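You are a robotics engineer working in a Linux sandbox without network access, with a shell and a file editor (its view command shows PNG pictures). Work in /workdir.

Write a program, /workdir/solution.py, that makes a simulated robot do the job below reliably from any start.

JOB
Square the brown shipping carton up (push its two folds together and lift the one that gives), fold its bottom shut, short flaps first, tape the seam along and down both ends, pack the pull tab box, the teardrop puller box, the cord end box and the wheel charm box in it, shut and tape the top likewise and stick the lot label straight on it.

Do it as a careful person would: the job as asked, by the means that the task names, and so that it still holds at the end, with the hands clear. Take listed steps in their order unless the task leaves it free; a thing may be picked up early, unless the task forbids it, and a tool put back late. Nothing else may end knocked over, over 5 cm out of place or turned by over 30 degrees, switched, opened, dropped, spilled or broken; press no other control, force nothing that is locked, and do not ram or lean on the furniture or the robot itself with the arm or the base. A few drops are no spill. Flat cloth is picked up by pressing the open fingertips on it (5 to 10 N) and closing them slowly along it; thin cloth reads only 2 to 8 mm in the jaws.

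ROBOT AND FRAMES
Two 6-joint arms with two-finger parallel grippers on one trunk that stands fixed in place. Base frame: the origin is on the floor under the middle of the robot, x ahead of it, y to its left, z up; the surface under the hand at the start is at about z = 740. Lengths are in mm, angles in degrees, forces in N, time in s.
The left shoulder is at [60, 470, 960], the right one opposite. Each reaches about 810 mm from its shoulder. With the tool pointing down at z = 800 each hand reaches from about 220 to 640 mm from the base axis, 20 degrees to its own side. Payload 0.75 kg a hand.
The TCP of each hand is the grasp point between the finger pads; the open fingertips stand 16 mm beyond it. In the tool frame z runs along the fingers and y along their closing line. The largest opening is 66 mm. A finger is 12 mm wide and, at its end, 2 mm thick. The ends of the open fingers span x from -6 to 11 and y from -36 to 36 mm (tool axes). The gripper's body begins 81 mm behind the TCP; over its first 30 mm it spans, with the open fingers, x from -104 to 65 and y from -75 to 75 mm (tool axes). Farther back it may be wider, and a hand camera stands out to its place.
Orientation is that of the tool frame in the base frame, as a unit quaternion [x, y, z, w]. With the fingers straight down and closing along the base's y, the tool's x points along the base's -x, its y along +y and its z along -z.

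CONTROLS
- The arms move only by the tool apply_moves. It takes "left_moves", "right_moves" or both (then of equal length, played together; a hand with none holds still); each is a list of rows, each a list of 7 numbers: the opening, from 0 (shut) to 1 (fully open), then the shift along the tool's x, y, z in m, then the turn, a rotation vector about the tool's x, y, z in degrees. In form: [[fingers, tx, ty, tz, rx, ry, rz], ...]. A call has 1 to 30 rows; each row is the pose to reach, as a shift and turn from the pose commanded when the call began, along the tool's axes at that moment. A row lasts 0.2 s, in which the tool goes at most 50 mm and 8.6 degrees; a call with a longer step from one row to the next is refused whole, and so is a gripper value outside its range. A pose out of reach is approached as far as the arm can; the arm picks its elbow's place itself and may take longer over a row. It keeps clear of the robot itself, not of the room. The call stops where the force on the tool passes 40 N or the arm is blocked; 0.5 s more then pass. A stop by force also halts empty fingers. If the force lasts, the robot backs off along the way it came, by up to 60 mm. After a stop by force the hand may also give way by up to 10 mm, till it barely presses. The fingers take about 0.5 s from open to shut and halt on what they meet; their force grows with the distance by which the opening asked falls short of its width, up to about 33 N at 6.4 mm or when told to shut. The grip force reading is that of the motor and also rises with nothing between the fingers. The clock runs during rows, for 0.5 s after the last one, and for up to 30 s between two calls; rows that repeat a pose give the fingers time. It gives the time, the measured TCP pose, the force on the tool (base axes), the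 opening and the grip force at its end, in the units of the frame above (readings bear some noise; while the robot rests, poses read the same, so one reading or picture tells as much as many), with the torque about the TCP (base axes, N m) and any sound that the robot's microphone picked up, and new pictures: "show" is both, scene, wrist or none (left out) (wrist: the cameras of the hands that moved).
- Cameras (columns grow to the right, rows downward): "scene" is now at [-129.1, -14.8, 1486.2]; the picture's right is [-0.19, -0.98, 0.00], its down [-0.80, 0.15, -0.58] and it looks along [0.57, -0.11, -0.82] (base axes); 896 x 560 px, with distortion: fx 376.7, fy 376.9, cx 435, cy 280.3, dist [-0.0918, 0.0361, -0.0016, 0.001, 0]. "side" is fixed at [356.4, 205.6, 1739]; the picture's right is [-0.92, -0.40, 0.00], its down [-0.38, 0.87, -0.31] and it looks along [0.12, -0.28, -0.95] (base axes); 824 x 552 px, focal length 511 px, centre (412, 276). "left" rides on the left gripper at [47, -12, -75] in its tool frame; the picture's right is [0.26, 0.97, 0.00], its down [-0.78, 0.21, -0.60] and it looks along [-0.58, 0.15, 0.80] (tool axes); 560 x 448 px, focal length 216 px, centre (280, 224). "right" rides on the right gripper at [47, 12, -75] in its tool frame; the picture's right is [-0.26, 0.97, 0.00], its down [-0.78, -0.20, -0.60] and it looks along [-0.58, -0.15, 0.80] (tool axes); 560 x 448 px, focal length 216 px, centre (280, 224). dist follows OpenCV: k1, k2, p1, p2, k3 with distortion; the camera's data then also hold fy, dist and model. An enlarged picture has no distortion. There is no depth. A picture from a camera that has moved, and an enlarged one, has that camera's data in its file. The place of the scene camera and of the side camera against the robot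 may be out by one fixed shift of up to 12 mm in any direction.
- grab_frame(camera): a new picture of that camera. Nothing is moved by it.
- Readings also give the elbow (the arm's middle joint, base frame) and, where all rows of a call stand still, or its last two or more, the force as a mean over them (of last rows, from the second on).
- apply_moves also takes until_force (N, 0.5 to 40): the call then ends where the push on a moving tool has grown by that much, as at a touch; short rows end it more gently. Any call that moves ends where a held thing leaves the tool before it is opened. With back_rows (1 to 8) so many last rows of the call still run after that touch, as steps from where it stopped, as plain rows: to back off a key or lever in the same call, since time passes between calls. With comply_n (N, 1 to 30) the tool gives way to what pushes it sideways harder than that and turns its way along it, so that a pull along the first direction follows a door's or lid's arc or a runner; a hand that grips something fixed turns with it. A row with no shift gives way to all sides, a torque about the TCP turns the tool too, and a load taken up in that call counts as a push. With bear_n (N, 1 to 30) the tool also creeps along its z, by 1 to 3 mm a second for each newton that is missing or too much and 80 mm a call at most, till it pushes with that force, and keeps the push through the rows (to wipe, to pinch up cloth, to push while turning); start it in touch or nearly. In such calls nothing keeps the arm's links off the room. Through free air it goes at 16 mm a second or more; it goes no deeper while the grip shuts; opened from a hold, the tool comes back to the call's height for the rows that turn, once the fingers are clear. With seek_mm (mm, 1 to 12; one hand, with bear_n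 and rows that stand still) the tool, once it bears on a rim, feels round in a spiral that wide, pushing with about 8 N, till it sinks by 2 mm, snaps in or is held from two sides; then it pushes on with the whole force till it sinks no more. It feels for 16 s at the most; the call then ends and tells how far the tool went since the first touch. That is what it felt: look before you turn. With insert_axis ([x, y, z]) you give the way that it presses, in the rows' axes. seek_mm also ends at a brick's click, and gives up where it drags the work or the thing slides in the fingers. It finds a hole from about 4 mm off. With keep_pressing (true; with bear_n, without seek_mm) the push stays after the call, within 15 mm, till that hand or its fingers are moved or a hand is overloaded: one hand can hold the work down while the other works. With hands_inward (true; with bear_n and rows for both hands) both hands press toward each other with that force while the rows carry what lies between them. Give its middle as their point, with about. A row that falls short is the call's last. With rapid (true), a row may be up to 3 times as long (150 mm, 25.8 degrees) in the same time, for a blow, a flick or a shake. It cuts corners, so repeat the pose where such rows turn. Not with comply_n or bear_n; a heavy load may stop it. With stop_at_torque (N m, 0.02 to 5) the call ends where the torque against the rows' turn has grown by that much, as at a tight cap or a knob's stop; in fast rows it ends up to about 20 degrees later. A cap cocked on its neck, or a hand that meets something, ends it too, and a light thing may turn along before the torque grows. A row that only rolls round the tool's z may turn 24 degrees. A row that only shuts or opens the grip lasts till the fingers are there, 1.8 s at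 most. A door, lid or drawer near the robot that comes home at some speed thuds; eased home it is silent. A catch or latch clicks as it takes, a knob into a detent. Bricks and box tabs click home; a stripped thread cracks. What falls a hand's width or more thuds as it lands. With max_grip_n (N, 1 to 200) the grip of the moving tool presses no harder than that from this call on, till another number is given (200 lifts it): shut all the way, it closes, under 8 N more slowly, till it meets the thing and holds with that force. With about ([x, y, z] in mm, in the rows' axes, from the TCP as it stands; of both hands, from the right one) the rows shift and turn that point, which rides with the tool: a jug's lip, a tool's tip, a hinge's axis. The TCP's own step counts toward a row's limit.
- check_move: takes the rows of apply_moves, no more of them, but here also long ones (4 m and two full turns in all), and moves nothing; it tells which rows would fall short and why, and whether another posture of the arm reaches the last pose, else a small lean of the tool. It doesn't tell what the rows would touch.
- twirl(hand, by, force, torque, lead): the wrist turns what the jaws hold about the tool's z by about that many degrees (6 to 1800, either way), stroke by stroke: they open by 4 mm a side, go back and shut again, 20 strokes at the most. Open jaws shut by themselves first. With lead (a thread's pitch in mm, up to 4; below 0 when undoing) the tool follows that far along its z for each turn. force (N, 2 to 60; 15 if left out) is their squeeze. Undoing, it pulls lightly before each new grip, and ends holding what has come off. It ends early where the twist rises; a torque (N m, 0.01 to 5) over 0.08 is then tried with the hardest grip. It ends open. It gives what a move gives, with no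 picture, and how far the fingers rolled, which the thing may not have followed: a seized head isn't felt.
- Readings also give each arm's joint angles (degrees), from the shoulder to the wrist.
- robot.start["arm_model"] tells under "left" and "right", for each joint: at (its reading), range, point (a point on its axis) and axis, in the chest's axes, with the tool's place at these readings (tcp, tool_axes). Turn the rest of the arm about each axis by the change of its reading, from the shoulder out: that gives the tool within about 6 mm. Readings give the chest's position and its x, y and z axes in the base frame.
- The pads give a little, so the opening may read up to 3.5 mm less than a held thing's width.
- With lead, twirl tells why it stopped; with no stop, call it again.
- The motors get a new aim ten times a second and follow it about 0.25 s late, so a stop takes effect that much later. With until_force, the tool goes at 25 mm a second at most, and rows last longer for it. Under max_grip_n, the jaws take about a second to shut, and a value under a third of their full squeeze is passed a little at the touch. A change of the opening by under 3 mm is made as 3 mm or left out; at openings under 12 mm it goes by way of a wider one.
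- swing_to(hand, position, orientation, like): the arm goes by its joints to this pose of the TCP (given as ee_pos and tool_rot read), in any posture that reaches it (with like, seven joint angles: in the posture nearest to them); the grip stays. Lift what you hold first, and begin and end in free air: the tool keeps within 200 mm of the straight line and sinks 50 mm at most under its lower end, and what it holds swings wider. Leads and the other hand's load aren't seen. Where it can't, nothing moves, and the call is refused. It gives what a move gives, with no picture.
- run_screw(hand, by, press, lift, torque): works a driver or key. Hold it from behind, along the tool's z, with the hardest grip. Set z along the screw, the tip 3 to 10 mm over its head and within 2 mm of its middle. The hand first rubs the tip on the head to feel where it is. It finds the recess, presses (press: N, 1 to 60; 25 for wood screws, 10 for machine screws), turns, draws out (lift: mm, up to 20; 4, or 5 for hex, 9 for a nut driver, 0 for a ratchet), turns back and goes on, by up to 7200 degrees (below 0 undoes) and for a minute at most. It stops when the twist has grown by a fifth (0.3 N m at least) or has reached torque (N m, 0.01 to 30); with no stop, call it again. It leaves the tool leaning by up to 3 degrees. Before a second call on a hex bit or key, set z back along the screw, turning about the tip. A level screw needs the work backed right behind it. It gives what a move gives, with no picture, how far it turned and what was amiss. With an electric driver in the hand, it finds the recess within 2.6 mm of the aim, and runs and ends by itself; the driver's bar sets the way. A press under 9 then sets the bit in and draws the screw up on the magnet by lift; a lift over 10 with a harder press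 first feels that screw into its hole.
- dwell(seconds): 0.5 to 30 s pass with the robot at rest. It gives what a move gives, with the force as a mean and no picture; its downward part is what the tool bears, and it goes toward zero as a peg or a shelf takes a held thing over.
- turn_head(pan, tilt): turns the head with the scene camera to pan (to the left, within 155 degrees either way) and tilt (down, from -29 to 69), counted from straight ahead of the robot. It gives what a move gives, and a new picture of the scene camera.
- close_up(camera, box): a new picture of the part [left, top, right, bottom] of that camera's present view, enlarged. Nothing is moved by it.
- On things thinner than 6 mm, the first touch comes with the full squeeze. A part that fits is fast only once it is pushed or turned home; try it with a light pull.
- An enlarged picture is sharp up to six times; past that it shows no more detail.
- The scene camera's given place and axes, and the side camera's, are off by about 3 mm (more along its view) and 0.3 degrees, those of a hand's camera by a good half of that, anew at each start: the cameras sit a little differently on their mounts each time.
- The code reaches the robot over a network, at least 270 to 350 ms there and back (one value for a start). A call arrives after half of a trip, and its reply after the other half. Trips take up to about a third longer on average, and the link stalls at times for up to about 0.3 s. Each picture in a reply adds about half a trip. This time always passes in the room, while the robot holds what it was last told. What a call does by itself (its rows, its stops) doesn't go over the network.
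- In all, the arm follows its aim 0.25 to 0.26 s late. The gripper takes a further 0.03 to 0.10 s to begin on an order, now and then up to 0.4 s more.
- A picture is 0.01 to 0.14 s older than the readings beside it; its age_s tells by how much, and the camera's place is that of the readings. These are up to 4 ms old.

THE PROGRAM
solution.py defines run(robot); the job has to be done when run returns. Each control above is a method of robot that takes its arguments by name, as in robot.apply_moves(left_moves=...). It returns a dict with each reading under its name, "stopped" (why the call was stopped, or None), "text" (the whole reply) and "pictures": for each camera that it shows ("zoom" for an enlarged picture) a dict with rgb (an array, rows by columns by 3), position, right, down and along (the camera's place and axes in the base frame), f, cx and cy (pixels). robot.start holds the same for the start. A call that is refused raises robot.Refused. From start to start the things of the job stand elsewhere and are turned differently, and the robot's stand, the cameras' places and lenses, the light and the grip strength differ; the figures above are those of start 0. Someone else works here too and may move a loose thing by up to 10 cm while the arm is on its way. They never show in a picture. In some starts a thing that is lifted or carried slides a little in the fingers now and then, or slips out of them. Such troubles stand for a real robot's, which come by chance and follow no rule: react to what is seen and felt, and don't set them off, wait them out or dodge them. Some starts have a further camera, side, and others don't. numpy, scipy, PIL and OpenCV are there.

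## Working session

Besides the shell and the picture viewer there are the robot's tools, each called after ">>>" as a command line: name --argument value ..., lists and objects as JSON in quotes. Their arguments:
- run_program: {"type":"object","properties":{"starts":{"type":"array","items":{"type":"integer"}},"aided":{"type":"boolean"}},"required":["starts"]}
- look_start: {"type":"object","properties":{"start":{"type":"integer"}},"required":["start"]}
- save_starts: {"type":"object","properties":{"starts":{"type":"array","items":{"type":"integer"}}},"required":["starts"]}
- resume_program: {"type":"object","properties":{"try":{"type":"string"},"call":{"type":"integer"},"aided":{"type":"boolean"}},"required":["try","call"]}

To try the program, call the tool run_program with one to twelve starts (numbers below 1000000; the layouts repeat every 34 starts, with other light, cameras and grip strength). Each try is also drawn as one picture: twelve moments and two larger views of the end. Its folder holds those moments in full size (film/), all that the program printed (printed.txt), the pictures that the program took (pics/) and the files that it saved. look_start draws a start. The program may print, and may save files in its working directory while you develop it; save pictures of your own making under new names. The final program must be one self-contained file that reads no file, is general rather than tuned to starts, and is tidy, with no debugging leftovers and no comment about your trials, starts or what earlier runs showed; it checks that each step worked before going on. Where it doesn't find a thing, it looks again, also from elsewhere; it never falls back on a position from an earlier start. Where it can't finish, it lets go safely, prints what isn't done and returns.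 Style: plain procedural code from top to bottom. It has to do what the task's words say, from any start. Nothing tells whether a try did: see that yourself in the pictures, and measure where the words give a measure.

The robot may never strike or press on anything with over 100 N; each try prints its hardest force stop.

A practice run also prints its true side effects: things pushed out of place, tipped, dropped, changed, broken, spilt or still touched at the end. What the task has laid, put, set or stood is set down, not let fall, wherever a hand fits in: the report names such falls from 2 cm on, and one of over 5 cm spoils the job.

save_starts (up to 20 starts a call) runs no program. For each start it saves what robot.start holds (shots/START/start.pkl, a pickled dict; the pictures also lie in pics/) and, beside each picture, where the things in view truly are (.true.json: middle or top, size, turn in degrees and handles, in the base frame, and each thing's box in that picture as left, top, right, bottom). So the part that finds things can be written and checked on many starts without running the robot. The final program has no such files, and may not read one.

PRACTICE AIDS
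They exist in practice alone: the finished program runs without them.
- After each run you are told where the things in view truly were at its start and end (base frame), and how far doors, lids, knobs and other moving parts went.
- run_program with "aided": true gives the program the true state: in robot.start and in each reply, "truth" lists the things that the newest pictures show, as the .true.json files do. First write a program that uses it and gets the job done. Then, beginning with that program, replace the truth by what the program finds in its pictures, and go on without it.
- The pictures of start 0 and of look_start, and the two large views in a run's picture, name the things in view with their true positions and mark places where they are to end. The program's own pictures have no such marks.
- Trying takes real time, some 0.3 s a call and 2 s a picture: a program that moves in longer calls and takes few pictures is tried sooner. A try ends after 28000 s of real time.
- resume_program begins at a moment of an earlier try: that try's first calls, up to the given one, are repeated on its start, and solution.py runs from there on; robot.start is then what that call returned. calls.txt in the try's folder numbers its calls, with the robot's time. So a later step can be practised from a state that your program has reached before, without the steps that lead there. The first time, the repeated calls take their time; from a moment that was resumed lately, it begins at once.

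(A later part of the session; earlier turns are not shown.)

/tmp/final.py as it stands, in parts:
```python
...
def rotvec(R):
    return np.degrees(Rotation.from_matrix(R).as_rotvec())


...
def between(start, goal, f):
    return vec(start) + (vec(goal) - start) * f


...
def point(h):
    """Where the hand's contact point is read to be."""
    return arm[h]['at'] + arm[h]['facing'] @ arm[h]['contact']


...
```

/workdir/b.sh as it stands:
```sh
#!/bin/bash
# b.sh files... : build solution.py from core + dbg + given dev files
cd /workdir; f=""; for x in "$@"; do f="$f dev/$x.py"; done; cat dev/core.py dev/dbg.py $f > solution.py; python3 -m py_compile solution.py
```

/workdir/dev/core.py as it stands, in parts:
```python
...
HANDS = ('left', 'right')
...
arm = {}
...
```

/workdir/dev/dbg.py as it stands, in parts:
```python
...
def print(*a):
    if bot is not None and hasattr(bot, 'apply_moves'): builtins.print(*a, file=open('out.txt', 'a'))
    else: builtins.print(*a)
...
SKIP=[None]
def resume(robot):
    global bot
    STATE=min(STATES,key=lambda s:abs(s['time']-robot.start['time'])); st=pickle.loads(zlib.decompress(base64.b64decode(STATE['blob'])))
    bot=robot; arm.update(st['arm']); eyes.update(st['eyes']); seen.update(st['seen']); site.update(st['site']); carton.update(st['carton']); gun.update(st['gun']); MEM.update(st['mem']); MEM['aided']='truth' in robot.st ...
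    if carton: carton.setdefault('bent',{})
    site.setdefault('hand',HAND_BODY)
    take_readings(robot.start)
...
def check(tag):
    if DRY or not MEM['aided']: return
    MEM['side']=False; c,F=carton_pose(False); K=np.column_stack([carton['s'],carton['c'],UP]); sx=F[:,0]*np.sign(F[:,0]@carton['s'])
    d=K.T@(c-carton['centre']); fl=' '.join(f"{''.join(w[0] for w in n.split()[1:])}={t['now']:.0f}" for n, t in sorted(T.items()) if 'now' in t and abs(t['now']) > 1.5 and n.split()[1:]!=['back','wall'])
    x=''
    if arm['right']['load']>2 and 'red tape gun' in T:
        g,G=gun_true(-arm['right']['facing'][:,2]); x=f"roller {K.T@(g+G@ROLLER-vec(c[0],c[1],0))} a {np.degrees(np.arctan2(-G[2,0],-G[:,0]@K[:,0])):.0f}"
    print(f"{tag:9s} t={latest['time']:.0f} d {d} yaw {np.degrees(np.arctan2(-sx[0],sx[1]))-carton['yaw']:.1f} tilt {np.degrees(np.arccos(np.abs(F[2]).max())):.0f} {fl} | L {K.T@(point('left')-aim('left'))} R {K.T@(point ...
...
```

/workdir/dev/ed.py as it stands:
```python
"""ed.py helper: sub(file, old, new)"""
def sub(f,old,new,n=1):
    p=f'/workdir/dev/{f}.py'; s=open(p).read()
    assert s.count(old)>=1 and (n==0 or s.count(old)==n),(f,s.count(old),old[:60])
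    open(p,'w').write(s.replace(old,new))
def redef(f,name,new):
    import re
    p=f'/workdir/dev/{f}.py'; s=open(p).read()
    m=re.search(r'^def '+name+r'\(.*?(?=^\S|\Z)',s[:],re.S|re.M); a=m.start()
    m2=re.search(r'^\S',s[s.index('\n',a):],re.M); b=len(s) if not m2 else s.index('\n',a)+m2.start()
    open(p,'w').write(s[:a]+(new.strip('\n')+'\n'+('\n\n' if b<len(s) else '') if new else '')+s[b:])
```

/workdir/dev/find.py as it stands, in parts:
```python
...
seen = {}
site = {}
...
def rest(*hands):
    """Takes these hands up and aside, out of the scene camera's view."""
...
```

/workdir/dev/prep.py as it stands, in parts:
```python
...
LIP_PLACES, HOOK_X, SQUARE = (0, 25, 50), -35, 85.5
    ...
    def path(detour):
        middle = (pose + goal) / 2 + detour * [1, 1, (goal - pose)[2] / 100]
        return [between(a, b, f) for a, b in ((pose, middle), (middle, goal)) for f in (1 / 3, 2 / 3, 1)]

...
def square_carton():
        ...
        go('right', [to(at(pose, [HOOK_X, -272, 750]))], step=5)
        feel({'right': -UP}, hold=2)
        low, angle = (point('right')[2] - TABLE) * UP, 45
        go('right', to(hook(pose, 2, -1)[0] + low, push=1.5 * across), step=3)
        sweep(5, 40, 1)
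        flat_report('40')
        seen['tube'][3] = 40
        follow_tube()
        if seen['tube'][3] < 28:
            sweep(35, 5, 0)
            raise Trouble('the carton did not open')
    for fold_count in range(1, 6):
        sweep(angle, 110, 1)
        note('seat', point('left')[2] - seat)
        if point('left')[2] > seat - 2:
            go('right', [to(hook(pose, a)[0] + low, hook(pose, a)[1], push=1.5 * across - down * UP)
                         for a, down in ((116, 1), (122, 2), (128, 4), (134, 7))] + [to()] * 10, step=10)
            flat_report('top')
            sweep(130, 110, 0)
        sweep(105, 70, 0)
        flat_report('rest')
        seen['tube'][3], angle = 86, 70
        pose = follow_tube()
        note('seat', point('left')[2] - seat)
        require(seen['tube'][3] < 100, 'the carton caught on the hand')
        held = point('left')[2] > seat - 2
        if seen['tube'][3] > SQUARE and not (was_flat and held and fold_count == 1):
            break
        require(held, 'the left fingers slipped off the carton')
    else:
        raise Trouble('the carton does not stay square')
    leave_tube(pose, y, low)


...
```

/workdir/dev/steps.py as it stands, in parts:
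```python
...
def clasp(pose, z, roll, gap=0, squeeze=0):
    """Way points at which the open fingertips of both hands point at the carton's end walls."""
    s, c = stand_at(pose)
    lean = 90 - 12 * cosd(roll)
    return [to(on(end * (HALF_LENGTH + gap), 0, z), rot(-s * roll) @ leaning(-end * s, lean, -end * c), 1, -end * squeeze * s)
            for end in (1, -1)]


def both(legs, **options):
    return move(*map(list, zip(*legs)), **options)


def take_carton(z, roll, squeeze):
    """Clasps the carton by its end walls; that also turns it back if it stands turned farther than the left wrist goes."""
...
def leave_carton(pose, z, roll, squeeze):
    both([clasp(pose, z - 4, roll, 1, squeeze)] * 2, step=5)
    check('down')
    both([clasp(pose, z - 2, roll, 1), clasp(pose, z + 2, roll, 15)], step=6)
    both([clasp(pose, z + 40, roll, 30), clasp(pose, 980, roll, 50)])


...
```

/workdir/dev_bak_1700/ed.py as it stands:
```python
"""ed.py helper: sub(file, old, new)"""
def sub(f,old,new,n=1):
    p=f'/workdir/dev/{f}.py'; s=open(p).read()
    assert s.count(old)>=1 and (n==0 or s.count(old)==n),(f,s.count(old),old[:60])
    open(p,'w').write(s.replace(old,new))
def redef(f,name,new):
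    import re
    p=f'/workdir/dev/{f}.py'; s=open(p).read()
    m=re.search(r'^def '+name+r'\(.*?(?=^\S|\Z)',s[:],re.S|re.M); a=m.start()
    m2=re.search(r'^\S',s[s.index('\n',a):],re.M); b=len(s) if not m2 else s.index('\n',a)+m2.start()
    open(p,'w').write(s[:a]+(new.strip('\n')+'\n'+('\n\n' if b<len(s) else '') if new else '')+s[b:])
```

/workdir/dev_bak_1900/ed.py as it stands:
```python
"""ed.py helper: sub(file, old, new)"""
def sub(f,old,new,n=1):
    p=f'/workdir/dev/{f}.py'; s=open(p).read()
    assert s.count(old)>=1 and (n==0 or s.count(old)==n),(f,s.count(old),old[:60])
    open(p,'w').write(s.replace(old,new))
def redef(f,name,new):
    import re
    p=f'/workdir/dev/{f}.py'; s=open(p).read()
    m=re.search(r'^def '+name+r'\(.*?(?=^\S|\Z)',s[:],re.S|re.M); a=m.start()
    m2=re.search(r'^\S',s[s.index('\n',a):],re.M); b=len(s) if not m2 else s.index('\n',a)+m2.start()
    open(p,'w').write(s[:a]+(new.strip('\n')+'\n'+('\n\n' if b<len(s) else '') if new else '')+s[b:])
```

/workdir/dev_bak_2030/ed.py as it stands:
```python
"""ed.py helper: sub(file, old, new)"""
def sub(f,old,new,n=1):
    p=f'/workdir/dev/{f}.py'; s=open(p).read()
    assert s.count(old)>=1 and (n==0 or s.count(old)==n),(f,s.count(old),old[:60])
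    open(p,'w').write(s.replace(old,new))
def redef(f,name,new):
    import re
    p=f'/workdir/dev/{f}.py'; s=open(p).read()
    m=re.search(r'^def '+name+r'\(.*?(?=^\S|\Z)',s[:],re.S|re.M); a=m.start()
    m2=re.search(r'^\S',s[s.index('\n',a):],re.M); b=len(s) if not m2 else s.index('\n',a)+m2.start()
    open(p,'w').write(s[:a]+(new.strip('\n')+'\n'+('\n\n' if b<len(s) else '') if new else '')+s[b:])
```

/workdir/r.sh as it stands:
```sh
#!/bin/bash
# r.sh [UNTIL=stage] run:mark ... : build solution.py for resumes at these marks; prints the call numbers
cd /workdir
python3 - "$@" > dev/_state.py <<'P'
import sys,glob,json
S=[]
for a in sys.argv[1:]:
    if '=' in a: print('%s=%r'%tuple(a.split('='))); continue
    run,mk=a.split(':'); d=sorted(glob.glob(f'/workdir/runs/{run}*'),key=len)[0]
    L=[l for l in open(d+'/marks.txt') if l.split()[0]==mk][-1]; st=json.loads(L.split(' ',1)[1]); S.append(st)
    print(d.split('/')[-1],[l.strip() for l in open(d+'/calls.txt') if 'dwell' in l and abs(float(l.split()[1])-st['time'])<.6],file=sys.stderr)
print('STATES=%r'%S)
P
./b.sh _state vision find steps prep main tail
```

```bash
cd /workdir && cat dev/vision.py | sed -n 60,172p; cat dev/find.py | sed -n 1,290p
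```

```text
            'green': (red < -.4) & (warm > .2),
            'red': (red > .55) & (warm < .5),
            'pink': (red > .2) & (red > warm + .1) & (light > 22)}[name]


def morph(mask, how, size):
    return cv2.morphologyEx(mask.astype(np.uint8), how, cv2.getStructuringElement(cv2.MORPH_ELLIPSE, (int(size) | 1,) * 2)) > 0


def block(xs, ys, zs):
    return vec([(x, y, z) for x in xs for y in ys for z in zs])


def disc(x, y, radius, zs):
    return vec([(x + radius * cosd(a), y + radius * sind(a), z) for a in range(0, 360, 15) for z in zs])


def at(pose, points):
    """Points shifted and turned by a pose (x, y, yaw)."""
    return vec(points) @ rz(pose[2]).T + [pose[0], pose[1], 0]


def placed(pose, parts):
    return [at(pose, part) for part in parts]


def cover(view, parts):
    """The pixels that these convex parts would cover."""
    mask = np.zeros(view['light'].shape, np.uint8)
    for part in parts:
        cv2.fillConvexPoly(mask, cv2.convexHull(np.clip(project(view, part), -5000, 5000).astype(np.int32)), 1)
    return mask > 0


def outlines(mask, least=150):
    """The outlines of a mask's patches, largest first."""
    tidy = morph(morph(mask, cv2.MORPH_OPEN, 3), cv2.MORPH_CLOSE, 5)
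    found = cv2.findContours(tidy.astype(np.uint8), cv2.RETR_EXTERNAL, cv2.CHAIN_APPROX_NONE)[0]
    return [c[:, 0] for c in sorted(found, key=cv2.contourArea, reverse=True) if cv2.contourArea(c) > least]


def patches(view, mask, z):
    """The mask's patches as rectangles on the level z: (x, y, yaw of the long side, length, width)."""
    found = []
    for line in outlines(mask):
        centre, sides, yaw = cv2.minAreaRect(cast(view, line + .5, z)[:, :2].astype(np.float32))
        found.append(vec(*centre, yaw + 90 * (sides[0] < sides[1]), max(sides), min(sides)))
    return found


def rim(view, mask, parts):
    """Edge pixels of the mask's patches that lie mostly on these parts, without those next to the dark robot."""
    expected = cover(view, parts)
    found = [np.zeros((0, 2), int)]
    if (mask & expected).sum() > 200:
        hidden = morph(~mask & (view['light'] < .62 * np.median(view['light'][mask & expected])), cv2.MORPH_OPEN, 13)
        hidden = morph(hidden, cv2.MORPH_DILATE, 11)
        hidden[:3], hidden[-3:], hidden[:, :3], hidden[:, -3:] = True, True, True, True
        for line in outlines(mask):
            patch = cv2.fillPoly(np.zeros(mask.shape, np.uint8), [line], 1) > 0
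            if (patch & expected).sum() > .35 * min(patch.sum(), expected.sum()):
                found.append(line[~hidden[line[:, 1], line[:, 0]]])
    return np.vstack(found)[::4] + .5


def gaps(view, edge, parts):
    """How far (about in mm) each edge pixel lies outside the silhouette of these convex parts."""
    each = []
    for part in parts:
        pixels = project(view, part)
        hull = pixels[cv2.convexHull(pixels.astype(np.float32), returnPoints=False)[:, 0]]
        normal = (np.roll(hull, -1, 0) - hull)[:, ::-1] * [1, -1]
        normal /= np.linalg.norm(normal, axis=1, keepdims=True) + 1e-9
        each.append((edge @ normal.T - (hull * normal).sum(1)).max(1))
    return (np.min(each, 0) + .5) * np.linalg.norm(parts[0][0] - view['position']) / view['f']


def fit(misses, guess, spread, scales=(20, 12, 12, 8, 6, 4, 3, 2, 2, 1.5, 1, 1, 1, 1)):
    """Least squares that heeds outliers less and less, and stays within about spread of the guess."""
    x, spread = vec(guess), vec(spread)
    for scale in scales:
        r = misses(x)
        J = np.column_stack([(misses(x + d) - r) * 1000 for d in np.eye(len(x)) / 1000])
        weight = .12 / (scale ** 2 + r ** 2)
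        x = x - np.linalg.solve(J.T @ (J * weight[:, None]) + np.diag(spread ** -2), J.T @ (weight * r) + (x - guess) / spread ** 2)
    return x


def overhead(view, image, pose, z, radius, scale):
    """The image as seen from above on the level z: a square round the pose, with its columns along the pose's x."""
    lens = vec([view['f'], 0, view['centre'][0] - .5], [0, view['f'], view['centre'][1] - .5], [0, 0, 1])
    plane = np.column_stack([scale * rz(pose[2])[:, :2], at(pose, [-radius, -radius, z]) - view['position']])
    return cv2.warpPerspective(image.astype(np.float32), lens @ view['axes'].T @ plane, (int(2 * radius / scale) + 1,) * 2,
                               flags=cv2.INTER_LINEAR | cv2.WARP_INVERSE_MAP, borderMode=cv2.BORDER_REPLICATE)


def bright_rectangle(view, image, size, z, near, reach, scale, yaws):
    """The pose within reach at which a level rectangle is brighter than its surroundings on all four sides, and how clearly."""
    soft = cv2.GaussianBlur(image.astype(np.float32), (0, 0), max(scale, 1) * view['f'] / np.linalg.norm(vec(*near[:2], z) - view['position']))
    a, b = np.round(vec(size) / 2 / scale).astype(int)
    rim_width = max(a, b) + 2
    radius = reach + rim_width * scale
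    best = None, -1
    for yaw in yaws:
        dy, dx = np.gradient(overhead(view, soft, (*near[:2], yaw), z, radius, scale), scale)
        steep = np.hypot(dx, dy) + .02 / scale
        ends, sides = cv2.blur(dx / steep, (1, 2 * b - 3)), cv2.blur(dy / steep, (2 * a - 3, 1))
        edges = vec([np.roll(ends, a, 1), -np.roll(ends, -a, 1), np.roll(sides, b, 0), -np.roll(sides, -b, 0)])
        score = (edges.min(0) + edges.mean(0) / 2)[rim_width:-rim_width, rim_width:-rim_width] / 1.5
        j, i = np.unravel_index(score.argmax(), score.shape)
        if score[j, i] > best[1]:
            best = vec(*at((*near[:2], yaw), [i * scale - reach, j * scale - reach, 0])[:2], yaw), score[j, i]
    return best


# ---------------------------------------------------------------- finding things

BOXES = {'pull tab box': 'yellow', 'teardrop puller box': 'green', 'cord end box': None, 'wheel charm box': 'red'}
BOX_HEIGHT, LABEL_LEVEL = 34, 815
RESTS = {'left': vec(240, 520, 1040), 'right': vec(240, -520, 1040)}

# The flat carton: x across its folds, y to the left; its upper layer bulges a little.
FLAT_CARTON = [np.column_stack([part[:, :2], np.interp(part[:, 1], [-260, -40, 110], [751.2, 752, 744.2])]) for part in (
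    block((-45.5, 45.5), (-260.7, -40, 110.5), [0]), block((-117.2, 117.2), (-257.3, -40, 106), [0]),
    block((-120.7, 120.7), (-257.3, -43), [0]))] + [block((-120.7, 120.7), (-107, 106), [743.6])]

# The red parts of the tape gun, x from its handle to its roller.
GUN_HUB, GUN_HANDLE = disc(37.5, 9, 36.5, [793]), block((-150, -22), (-28.3, -8.6), (754, 781))

seen = {}
site = {}


def square(near, reach):
    return block((near[0] - reach, near[0] + reach), (near[1] - reach, near[1] + reach), (TABLE, TABLE + 60))


def upper_side(yaw):
    return (yaw + 90) % 180 - 90


def card(view, parts):
    """The pixels of bare card, without the table's tint beside it."""
    mask = hue(view, 'card') & (view['warm'] < .62)
    inside = mask & cover(view, parts)
    return mask & (view['brown'] > .55 * np.median(view['brown'][inside])) if inside.any() else mask


def outline_pose(view, mask, parts_at, guess, spread):
    """The pose that puts the silhouette of parts_at(pose) on the mask's edge, and the share of the edge that agrees."""
    edge = rim(view, mask, parts_at(guess))
    if len(edge) < 30:
        return guess, 0
    pose = fit(lambda x: gaps(view, edge, parts_at(x)), guess, spread)
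    return pose, np.mean(np.abs(gaps(view, edge, parts_at(pose))) < 2.5)


def shifted(pose, x, y):
    return vec(*at(pose, [x, y, 0])[:2], pose[2])


def spot_flat_carton(view, near, reach):
    solid = morph(morph(hue(view, 'card') & (view['warm'] < .62), cv2.MORPH_CLOSE, 5), cv2.MORPH_OPEN, view['f'] / 25)
    guesses = [shifted((x, y, upper_side(yaw + 90)), 0, 75) for x, y, yaw, length, width in patches(view, solid, TABLE + 8)
               if 320 < length < 470 and 200 < width < 330]
    for guess in guesses + [near] * (len(near) == 3):
        mask = card(view, placed(guess, FLAT_CARTON))
        pose, share = outline_pose(view, mask, lambda x: placed(x, FLAT_CARTON), guess, [50, 50, 20])
        if share > .5:
            return pose


def spot_gun(view, near, reach):
    red = hue(view, 'red')
    found = patches(view, red, TABLE + 45)
    guesses = [shifted((*hub[:2], np.degrees(np.arctan2(*(hub - handle)[1::-1])) - 12), -38, -9)
               for hub in found if 55 < hub[4] <= hub[3] < 100
               for handle in found if 90 < handle[3] < 190 and handle[4] < 65 and 100 < np.linalg.norm(handle[:2] - hub[:2]) < 165]
    for guess in guesses + [near] * (len(near) == 3):
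        pose, share = outline_pose(view, red, lambda x: placed(x, [GUN_HUB, GUN_HANDLE]), guess, [30, 30, 15])
        if share > .5:
            return pose


def spot_rectangle(view, size, z, near, reach, yaws):
    pose, clear = bright_rectangle(view, view['white'], size, z, near, reach, 2, yaws)
    if clear > .4:
        pose, clear = bright_rectangle(view, view['white'], size, z, pose, 5, .5, pose[2] + np.arange(-4, 4.1, .5))
        return pose if clear > .4 else None


def spot_label(view, near, reach):
    return spot_rectangle(view, (114, 76), LABEL_LEVEL, near, reach, range(-60, 61, 4))


def spot_print(view, near):
    """The pose of the two lines of print on a box, which show from close by."""
    light = overhead(view, view['light'], near, TABLE + BOX_HEIGHT, 70, .5)
    ink = light < .72 * cv2.morphologyEx(light, cv2.MORPH_CLOSE, np.ones((9, 9)))
    _, parts, sizes, _ = cv2.connectedComponentsWithStats(ink.astype(np.uint8))
    letters = ((sizes[:, 2:4].max(1) < 60) & (sizes[:, 2:4].min(1) > 1))[parts]
    for line in outlines(cv2.morphologyEx(letters.astype(np.uint8), cv2.MORPH_CLOSE, np.ones((25, 25)))):
        centre, sides, yaw = cv2.minAreaRect(np.float32(line / 2 - 70))
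        if 61 < max(sides) < 72 and 22.5 < min(sides) < 28 and np.hypot(*centre) < 25:
            return shifted(near, *centre) + [0, 0, upper_side(yaw + 90 * (sides[0] < sides[1]))]


def spot_box(view, near, reach, colour):
    """A coloured box is told by its colour and placed by its label; the white one by its top, its label or its print."""
    if colour:
        tries = [((77, 39), patch, 24) for patch in patches(view, hue(view, colour), TABLE + 22)
                 if 70 < patch[3] < 140 and 40 < patch[4] < 110]
    else:
        tries = [((90, 52), near, reach), ((77, 39), near, reach)]
        coloured = [cv2.convexHull(line) for other in filter(None, BOXES.values()) for line in outlines(hue(view, other))]
        cv2.fillPoly(view['white'], [hull for hull in coloured if len(view['white']) ** 2 / 4 > cv2.contourArea(hull)], 3.5)
        stroke = 4 * view['f'] / np.linalg.norm(vec(*near[:2], TABLE) - view['position'])
        view['white'] = cv2.morphologyEx(view['white'], cv2.MORPH_CLOSE, np.ones((int(stroke) | 1,) * 2))
    for size, place, reach in tries:
        pose = spot_rectangle(view, size, TABLE + BOX_HEIGHT, place, reach, range(0, 180, 4))
        if pose is not None:
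            return pose
    if not colour and len(near) == 3:
        return spot_print(view, near)


# For each thing: how to spot it, its radius, and the middle and reach of the part of the table where it belongs.
THINGS = {'flat carton': (spot_flat_carton, 290, (450, -150), 200), 'tape gun': (spot_gun, 190, (480, -500), 200),
          'label': (spot_label, 80, (600, 120), 240),
          **{name: (partial(spot_box, colour=colour), 65, (420, 200), 300) for name, colour in BOXES.items()}}


def rest(*hands):
    """Takes these hands up and aside, out of the scene camera's view."""
    hands = [h for h in hands if np.linalg.norm(aim(h) - RESTS[h]) > 30]
    if hands:
        move(**{h: [to(vec(*aim(h)[:2], max(aim(h)[2], 1000)))] for h in hands})
        move(**{h: via(h, RESTS[h], DOWN) for h in hands})
    for h in hands:
        if np.linalg.norm(lag(h)) > 7:
            note('healed', h, lag(h))
            restart(h)


def gaze(h, p, target, roll=0):
    """Way points that take a hand to p with its camera on the target."""
    return via(h, p, axes(target - p, np.cross(UP, p - arm[h]['shoulder'])) @ rz(roll) @ ry(22)) + [to()]


def glance(name, camera, near):
    """The pose of a thing in a close view of the place near, or None."""
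    spot, radius = THINGS[name][:2]
    return None if near is None else spot(look(camera, square(near, radius), 10), near, 16)


def find(name, hand=None):
    """The pose (x, y, yaw) of a thing on the table: where it was, elsewhere, with the arms out of the way, or from a hand."""
    spot, radius, home, reach = THINGS[name]
    free = [h for h in HANDS if not arm[h]['holds'] and not arm[h]['push'].any()]

    def still(camera):
        pose = glance(name, camera, seen.get(name))
        return pose if pose is not None and moved(seen[name], pose) < 15 else None

    def anywhere(camera):
        return glance(name, camera, spot(look(camera, square(home, reach + radius / 2), 0), home, reach))

    def sightings():
        yield from map(still, [hand, 'scene'] if hand else ['scene'])
        note('search', name)
        rest(*free)
        yield still('scene')
        yield anywhere('scene')
        for h in sorted(free, key=lambda h: abs(RESTS[h][1] - home[1])):
            go(h, gaze(h, (RESTS[h] + vec(*home, 1060)) / 2, vec(*home, TABLE)))
            pose = anywhere(h)
            rest(h)
            yield pose

    for pose in sightings():
        if pose is not None:
            seen[name] = pose
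            return pose
    raise Trouble(f'the {name} was not found')


def moved(was, now):
    """About how far, in mm, a thing has moved between two poses."""
    return np.hypot(np.linalg.norm(now[:2] - was[:2]), upper_side(now[2] - was[2]))


def hover(name, h, place_over, g=1):
    """Takes a hand to place_over(pose of a thing), until the thing is seen to stay there. Gives its pose."""
    pose, stayed = find(name), False
    for _ in range(4):
        p, R = place_over(pose)
        level = max(aim(h)[2], p[2] + 40)
        go(h, to(vec(*aim(h)[:2], level)))
        go(h, via(h, vec(*p[:2], min(level, max(p[2] + 40, 950))), R, g) + [to(p), to()])
        if not stayed:
            was, pose = pose, find(name, h)
            stayed = moved(was, pose) < 12
        if stayed and np.linalg.norm(aim(h) - p) < 1:
            return pose
    raise Trouble(f'the {name} does not stay in its place')


def see_carton(parts_at, spread, *guesses):
    """The opened carton's pose and shape from its silhouette: near one of the guesses, or else all round the best."""
    view = look('scene', np.vstack([part for guess in guesses for part in parts_at(guess)]), 120)
    mask = hue(view, 'card')
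    edge = rim(view, mask, [part for guess in guesses for part in parts_at(guess)])

    def fitted(start):
        near = edge[np.abs(gaps(view, edge, parts_at(start))) < 30]
        shape = fit(lambda x: gaps(view, near, parts_at(x)), start, spread, (12, 8, 6, 4, 3, 2, 2, 1.5, 1.5, 1.5))
        whole = len(outlines(cover(view, parts_at(start)))[0]) / 4
        return np.sum(np.abs(gaps(view, edge, parts_at(shape))) < 2.5) / whole, shape, start

    support, shape, guess = max(map(fitted, guesses), key=lambda found: found[0])
    if support < .5:
        others = [fitted(guess + np.r_[shift, 0]) for shift in block(*[range(-80, 81, 40)] * 2, (-18, 0, 18))]
        support, shape, _ = max([(support + .1, shape, guess)] + others, key=lambda found: found[0])
    noteview('carton', view, mask, parts_at(shape), shape, support, guess)
    require(support > .4, 'the carton does not look as it should')
    return shape


def table_edges():
    """The x of the table's front edge and the y of its left edge."""
    view = look('scene', block((170, 750), (-400, 620), [TABLE]), 0)
    top = overhead(view, np.log(view['light']), (450, 150, 0), TABLE, 450, 3)
    ahead = np.percentile(top[:210, :140], 85, axis=0)
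    front = 3 * np.flatnonzero((ahead < np.median(ahead[-30:]) - .4) | (np.arange(140) < 73))[-1] + 3
    bare = overhead(view, (view['warm'] < .3) & (view['light'] > 55), (450, 150, 0), TABLE, 450, 3)
    return front, 310 + 3 * np.r_[bare[204:274, front // 3 + 20:front // 3 + 110].mean(1) < .4, True].argmax()


# ---------------------------------------------------------------- calibration

# Places and rolls from which each hand's camera views the flat carton.
VIEWS = {'left': [(280, 70, 990, 20), (380, 30, 940, 30), (440, 30, 940, 50), (460, 80, 930, -40), (340, 170, 910, -50),
                  (410, 100, 990, -130), (450, 30, 1020, -160)],
         'right': [(280, -480, 950, -40), (440, -340, 1010, -110), (330, -300, 990, -110), (370, -260, 970, -30),
                   (400, -340, 920, 60), (410, -280, 930, 90), (380, -360, 980, 140)]}

# Unknowns: the carton's pose; each camera's shift and turn on its mount; each arm's joint offsets and shift.
UNKNOWNS = {'scene': slice(3, 9), 'left': slice(9, 24), 'right': slice(24, 39)}
SPREADS = np.r_[[50] * 3, [7] * 3, [.3] * 3, ([1.7] * 3 + [.17] * 3 + [3] * 6 + [6] * 3) * 2]


def sighting(camera, pose):
    """The flat carton's edge in a new picture, and the arm's readings with it."""
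    parts = placed(pose, FLAT_CARTON)
    view = look(camera, at(pose, block((-122, 122), (-260, 110), [TABLE + 6])), 50)
    shot = dict(camera=camera, f=view['f'], centre=view['centre'], edge=rim(view, card(view, parts), parts))
    if camera in arm:
        shot.update(read=arm[camera]['read'], q=vec(latest[camera + '_joint angles'])[JOINTS])
    return shot


def sighting_gaps(shots, x):
    parts, each = placed(x[:3], FLAT_CARTON), []
    for shot in shots:
        camera, error = shot['camera'], x[UNKNOWNS[shot['camera']]]
        p, R = np.zeros(3), np.eye(3)
        if camera in arm:
            (p0, R0, _, _), (p1, R1, _, _) = forward(camera, shot['q']), forward(camera, shot['q'] + error[6:12])
            p, R = shot['read'][0] + p1 - p0 + error[12:], R1 @ R0.T @ shot['read'][1]
        view = dict(shot, position=p + R @ (eyes[camera]['position'] + error[:3]), axes=R @ rot(error[3:6]) @ eyes[camera]['axes'])
        each.append(gaps(view, shot['edge'], parts))
    return each


def calibrate():
    """Brings both arms and all cameras into one frame by viewing the flat carton from many sides."""
    for _ in range(3):
        pose = find('flat carton')
        shots = [sighting('scene', pose)]
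        for places in zip(*VIEWS.values()):
            move(*[gaze(h, vec(place[:3]), at(pose, [0, -75, TABLE]), place[3]) for h, place in zip(HANDS, places)])
            shots += [sighting(h, pose) for h in HANDS]
        rest(*HANDS)
        if moved(pose, find('flat carton')) > 2:
            continue
        shots = [shot for shot in shots if len(shot['edge']) > 30]
        x = fit(lambda x: np.concatenate(sighting_gaps(shots, x)), np.r_[pose, np.zeros(36)], SPREADS,
                (20, 12, 12, 8, 6, 4, 3, 2, 2, 1.5) + (1,) * 10)
        good = [shot['camera'] for shot, gap in zip(shots, sighting_gaps(shots, x)) if np.median(np.abs(gap)) < 1.5]
        note('calibrated', x, [np.median(np.abs(gap)) for gap in sighting_gaps(shots, x)])
        if 'scene' in good and all(good.count(h) >= 5 for h in HANDS):
            break
    else:
        raise Trouble('the arms and cameras could not be calibrated')
    for camera, eye in eyes.items():
        error = x[UNKNOWNS[camera]]
        eye.update(position=eye['position'] + error[:3], axes=rot(error[3:6]) @ eye['axes'])
        if camera in arm:
            arm[camera].update(offset=error[6:12], shift=error[12:])
    take_readings(dict(latest))
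    for h in HANDS:
        restart(h)
    seen['flat carton'] = x[:3]
```

```bash
cd /workdir && for d in runs/099* runs/100*; do echo -n "$(basename $d) "; python3 - $d <<'E'
import sys,re
L=open(sys.argv[1]+'/out.txt').read().split('\n')
o=[];on=False;prev=None
for l in L:
    if '-- square' in l: on=True
    if '-- stand' in l: break
    if not on: continue
    if '] lip 7' in l: o.append('lip '+l.split()[-1])
    m=re.search(r'\] 40 true \(\[(.*?)\], (.*?),.*L \[(.*?)\]',l)
    if m: o.append('40 '+m.group(1).replace('.0','')+' L '+' '.join(m.group(3).split()))
    m=re.search(r'\] (dragged|rest) true \(\[(.*?)\], (.*?),',l)
    if m and m.group(1)=='dragged': prev=m.group(2).replace('.0','')
    if '] seat' in l: o.append('s'+l.split()[-1])
    m=re.search(r'\] carton\d+ \[(.*?)\]',l)
    if m: o.append('c['+' '.join(m.group(1).split())+']')
print(prev,'|',' '.join(o)[:215])
E
done
```

```text
099_start50 500, -153, 742 | lip 3.2 40 510, -155, 742 L 3.7 -0.7 0.4 c[510. -158.8 -9.9 38.6] s0.4 c[517.7 -163.3 -11.2 85.2] s0.4 s0.4 c[517.3 -160.1 -10.6 90.2] s0.4 c[505.3 -151.6 -9.5 88.]
099_start51 468, -117, 742 | lip 3.0 40 473, -114, 742 L -0.2 -0.5 -0.7 c[475. -113.5 -5. 42.5] s-0.2 c[476.4 -114.2 -3.3 85.4] s-0.2 s-0.1 c[477.5 -115.9 -3.6 91.6] s-0.1 c[475.6 -114.1 -3.4 90.2]
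099_start53 455, -222, 742 | lip 3.2 40 463, -223, 742 L 3.3 0.1 0.3 c[462.2 -225.3 -25.8 40.6] s0.3 c[463.2 -222.9 -25.2 82.6] s0.3 s0.3 c[464.8 -223.1 -24.8 89.3] s0.1 c[462.9 -220.4 -23.2 89.6]
099_start55 460, -228, 742 | lip 3.3 40 467, -230, 742 L 7.1 3. -2.9 c[471.9 -228.6 -28.9 39.4] s0.1 c[473.7 -225.2 -28.2 79.1] s0.1 s0.1 c[474.9 -224.1 -27.4 87.4] s0.1 c[470. -229.8 -26.8 91.6]
099_start56 491, -160, 742 | lip 2.7 40 498, -160, 742 L 1.6 -0.2 -0.2 c[495.4 -161.4 -15.7 38.2] s-0.2 c[501.4 -158.7 -14.8 82.1] s-0.2 s-0.2 c[502. -162.5 -17.4 89.4] s-0.2 c[493.7 -158.6 -17.1 89.1]
099_start57 449, -199, 742 | lip 2.8 40 456, -199, 743 L 0.8 -0.5 -0.2 c[456.2 -203.8 -23.9 38.4] s-0.0 c[449.4 -210.3 -27.4 87.6] s-0.1 s-0.1 c[449.5 -210.1 -27.3 90.6] s0.0 c[458.2 -194.9 -24.4 82.2] c[463. -184. -25.2 79.8] s-0.1 c[463.8 -20
099_start58 488, -115, 742 | lip 2.8 40 495, -117, 742 L 0.7 -3.2 0.3 c[499.8 -119.1 -23. 40.3] s-0.2 c[500.2 -111.8 -20.7 80.4] s-0.2 s-0.2 c[502.7 -106.6 -20.1 84.6] s-0.1 s-0.1 c[503.9 -109.7 -19.1 89.3] s-0.1 c[502.7 -112.2 -18.6 89.8]
099_start59 476, -189, 742 | lip 2.9 40 483, -190, 742 L 2.7 0.9 -0. c[484. -189.4 -15.1 41.3] s-0.2 c[483.5 -188.2 -13.9 82.9] s-0.2 s-0.2 c[484.2 -184.7 -12.5 87.7] s-0.2 c[482.4 -183.5 -12.4 87.8]
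099_start60 486, -148, 742 | lip 2.7 40 493, -148, 742 L 1.7 0.4 -0.5 c[491.4 -148.5 -11.1 39.4] s0.1 c[495.8 -148. -11.1 84.] s0.2 s0.2 c[496.3 -149.1 -11.7 90.2] s0.2 c[489.6 -142.7 -10.7 88.5]
099_start61 465, -131, 742 | lip 3.1 40 472, -129, 742 L 0.8 0.2 -0.5 c[488.3 -136.1 -8.8 35.4] s-0.2 c[489.5 -134.3 -6.7 85.1] s-0.2 s-0.1 c[491. -128.3 -6.5 88.7] s-0.1 c[486.1 -127. -6.3 88.5]
099_start62 477, -208, 742 | lip 3.0 40 487, -211, 742 L 6.4 1.4 0.7 c[482.8 -217.8 -30.2 40.3] s0.0 c[482.9 -215.6 -28.8 80.2] s0.0 s0.0 c[480.7 -220.7 -29.5 89.2] s0.0 c[481.8 -215.6 -28.8 87.1]
099_start63 518, -73, 742 | lip 2.5 40 524, -71, 742 L 0.4 -3.2 0.3 c[522.7 -69.2 -2.8 40.8] s0.2 c[524.4 -69.4 -1.7 84.9] s0.2 s0.2 c[524.7 -70. -2.1 90.1] s0.3 c[523.8 -69.7 -2.2 90.]
100_start64 472, -144, 742 | lip 2.6 40 480, -145, 742 L 2.2 -0.9 0.3 c[483.2 -142. -22.4 41.4] s-0.0 c[488.6 -144.2 -21.1 82.5] s0.1 s0.1 c[488.7 -144.4 -20.9 90.] s0.1 c[481.5 -140. -20.9 89.1]
100_start65 463, -202, 742 | lip 3.1 40 472, -203, 742 L 3.5 0.3 0.7 c[478.1 -206. -23.5 41.5] s0.2 c[484.6 -204.9 -19.7 84.2] s0.2 s0.2 c[482.4 -208.9 -23. 90.3] s0.3 c[476.1 -204.6 -21.8 90.3]
100_start66 463, -229, 742 | lip 2.8 40 469, -237, 743 L 5.7 2. -2.7 c[467. -240.3 -31.2 40.7] s-2.7 c[393.9 -171.6 -36.4 87.1] c[513.9 -177.4 -34.8 21.6] c[516.2 -173.2 -35.4 22.2] lip 3.1 s-0.1 c[515.2 -173. -35.2 85.3] c[515.4 -172.7 -35.4 8
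100_start67 489, -163, 742 | lip 3.1 40 497, -165, 742 L 3.1 0.4 0.4 c[498.3 -163.7 -9.6 41.1] s-0.1 c[497.9 -163.7 -8.5 86.1] s-0.1 s-0.0 c[500.8 -159.5 -7.3 89.3] s-0.1 c[498.3 -158.6 -7.5 88.6]
100_start68 487, -163, 742 | lip 3.4 40 494, -165, 742 L 4.7 -0.1 0.7 c[495.5 -166.6 -27.1 40.5] s0.0 c[495.6 -165.4 -26.7 82.4] s0.0 s0.0 c[495.4 -164. -25.3 88.4] s0.1 c[493.5 -165.9 -24.7 89.2]
100_start69 479, -133, 742 | lip 2.8 40 487, -133, 742 L 3.7 0.2 0.2 c[486. -135.4 -25.9 39.6] s0.1 c[493.1 -129.9 -21.5 81.6] s0.1 s0.0 c[489.7 -130.9 -23.2 88.2] s-0.1 c[485.3 -130.9 -23.5 88.2]
100_start70 459, -170, 742 | lip 3.0 40 470, -172, 742 L 5.5 0.2 0.9 c[469.3 -172.3 -32.3 40.] s0.5 c[468.9 -175.1 -32. 82.7] s0.5 s0.5 c[468.8 -171.4 -30.6 87.7] s0.5 c[467. -170.4 -30.1 87.6]
100_start71 475, -111, 742 | lip 3.1 40 481, -111, 742 L 1.7 -0.4 0.1 c[483.3 -113. 0.7 37.9] s0.1 c[481.6 -111.9 -0. 86.8] s0.1 s0.1 c[481.9 -107.3 0.1 89.5] s0.1 c[481. -106.9 0.3 89.5]
100_start72 465, -115, 742 | lip 3.2 40 474, -116, 742 L 3.9 -0.1 0.4 c[475. -117. -22.4 41.8] s-0.3 c[475.5 -116.9 -21.8 82.8] s-0.4 s-0.4 c[474.5 -119.2 -20.8 90.2] s-0.2 c[473.1 -119.1 -20.5 90.4]
100_start73 469, -158, 742 | lip 2.8 40 477, -157, 742 L 2.6 0.4 -0.3 c[486.1 -157.4 -12.8 36.2] s-0.0 c[478.5 -149. -13. 80.9] s-0.1 s-0.1 c[477.2 -155.8 -12.4 89.7] s-0.1 c[479.6 -147.6 -12.1 86.3]
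100_start74 443, -237, 742 | lip 3.3 40 450, -238, 743 L 4.5 1.3 0.4 c[451.8 -238.1 -23.9 41.6] s-0.1 c[450.6 -234.6 -22. 82.6] s-0.1 s-0.1 c[452.5 -231.9 -21.9 86.8] s-0.1 c[451.1 -233.3 -21.9 87.6]
100_start75 473, -171, 742 | lip 3.2 40 482, -172, 742 L 3.2 -0.3 0.3 c[486.2 -170.7 -17.4 41.8] s-0.1 c[485.6 -165.4 -15.3 81.7] s-0.1 s-0.1 c[485.6 -167.2 -15.5 88.8] s-0.1 c[484.5 -166.8 -15.2 89.7]
```

```bash
cd /workdir && cat > /tmp/p2.py <<'E'
import sys; sys.path.insert(0,'/workdir/dev')
from ed import *
sub('prep',"""        if seen['tube'][3] < 28:
""","""        if seen['tube'][3] < 28 or point('left')[2] < seat - 2:
""")
sub('prep',"if seen['tube'][3] > SQUARE and not (was_flat and held and fold_count == 1):","if seen['tube'][3] > SQUARE - max(0, fold_count - 2) and not (was_flat and held and fold_count == 1):")
E
python3 /tmp/p2.py
cat > dev/e42.py <<'E'

def run(robot):
    resume(robot); SKIP[0]=None
    for sq in (10,14,7,5):
        print('== squeeze',sq)
        start = take_carton(838, -15, sq)
        goal = site['packing']
        both([clasp(start, 885, -15, 1, sq)] + [clasp(between(start, goal, f), 900, -15, 1, sq) for f in (1 / 3, 2 / 3, 1)], step=15, turn=4)
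        check('lifted')
        for roll in (30,75,120,165,120,75,30,-15):
            both([clasp(goal, 900, roll, 1, sq)], turn=6)
            check(f'r{roll}'); print('      F',arm['left']['force'],arm['right']['force'],'rot',rotvec(arm['left']['facing']@arm['left']['R'].T),rotvec(arm['right']['facing']@arm['right']['R'].T))
        both([clasp(between(goal, start, f), 900, -15, 1, sq) for f in (1 / 3, 2 / 3, 1)], step=15, turn=4)
        both([clasp(start, 852, -15, 1, sq)], step=10)
        leave_carton(start, 838, -15, sq)
        rest(*HANDS)
E
./r.sh 100_start69:flip; ./b.sh _state vision find steps prep main tail e42
```

```text
100_start69 ['484 781.4 s dwell']
```

>>> resume_program --try "100_start69" --call 484 --aided true

```text
start 69: the program ran to its end; ended at 1036 s after 136 calls; force stops 0; side effects: none; picture: runs/101_start69/film.png
truly, at the start (base frame, mm): brown shipping carton middle [424.0, -117.0, 742.0], turned -65.0 degrees; pull tab box middle [371.0, 111.0, 757.0], turned 29.0 degrees; brown shipping carton inside top [388.0, -134.0, 818.0], turned -65.0 degrees; teardrop puller box middle [426.0, 251.0, 757.0], turned 34.0 degrees; cord end box middle [487.0, 95.0, 757.0], turned 179.0 degrees; wheel charm box middle [551.0, 195.0, 757.0], turned 112.0 degrees; lot label middle [654.0, 119.0, 815.0], turned -78.0 degrees; brown shipping carton left bottom flap middle [337.0, -119.0, 748.0], turned to 0.0 degrees (shut 90.0, open 0.0); brown shipping carton front bottom flap middle [348.0, -152.0, 742.0], turned to 0.0 degrees (shut 90.0, open 0.0); brown shipping carton left wall middle [409.0, -85.0, 748.0], turned to 2.0 degrees (shut 90.0, open 0.0); label feeder middle [679.0, 125.0, 777.0],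 turned -78.0 degrees; brown shipping carton left top flap middle [482.0, -51.0, 748.0], turned to 0.0 degrees (shut 90.0, open 0.0); brown shipping carton back bottom flap middle [413.0, -288.0, 751.0], turned to 0.0 degrees (shut 90.0, open 0.0); brown shipping carton front top flap middle [500.0, -81.0, 742.0], turned to 0.0 degrees (shut 90.0, open 0.0); brown shipping carton back wall middle [488.0, -252.0, 751.0], turned to 178.0 degrees (shut 90.0, open 0.0); brown shipping carton back top flap middle [564.0, -216.0, 751.0], turned to 0.0 degrees (shut 90.0, open 0.0)
truly, at the end (base frame, mm): brown shipping carton middle [303.0, -132.0, 861.0], turned -63.0 degrees; pull tab box middle [397.0, 292.0, 757.0], turned -90.0 degrees; brown shipping carton inside top [371.0, -98.0, 901.0], turned -63.0 degrees; teardrop puller box middle [319.0, 295.0, 757.0], turned 91.0 degrees; cord end box middle [393.0, 411.0, 757.0], turned 90.0 degrees; wheel charm box middle [317.0, 420.0, 757.0], turned 90.0 degrees; lot label middle [654.0, 119.0, 815.0], turned -78.0 degrees; red tape gun middle [495.0, -502.0, 769.0], turned 21.0 degrees; brown shipping carton right wall middle [423.0, -201.0, 861.0], turned to 87.4 degrees (shut 90.0, open 0.0); brown shipping carton right bottom flap middle [407.0, -166.0, 903.0], turned to 89.7 degrees (shut 90.0, open 0.0); brown shipping carton front bottom flap middle [337.0, -115.0, 907.0], turned to 89.7 degrees (shut 90.0, open 0.0)
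truly, parts that move: brown shipping carton left bottom flap turns from 90 (shut) to 0 (open) degrees: 0 at the start, -0.2 to 90 on the way, 89.7 at the end; brown shipping carton front bottom flap turns from 90 (shut) to 0 (open) degrees: 0 at the start, -0.6 to 90.3 on the way, 89.7 at the end; brown shipping carton left wall turns from 90 (shut) to 0 (open) degrees: 2 at the start, 2 to 135 on the way, 87.4 at the end; brown shipping carton left top flap turns from 90 (shut) to 0 (open) degrees: 0 at the start, 0 to 0 on the way, -0 at the end; brown shipping carton back bottom flap turns from 90 (shut) to 0 (open) degrees: 0 at the start, -7.4 to 90.3 on the way, 89.2 at the end; brown shipping carton front top flap turns from 90 (shut) to 0 (open) degrees: 0 at the start, -0.2 to 3.4 on the way, 0.5 at the end; brown shipping carton back wall turns from 90 (shut) to 0 (open) degrees: 178 at the start, 45 to 178 on the way, 92.6 at the end; brown shipping carton back top flap turns from 90 (shut) to 0 (open) degrees: 0 at the start, -0.2 to 4.4 on the way, 1.3 at the end
```

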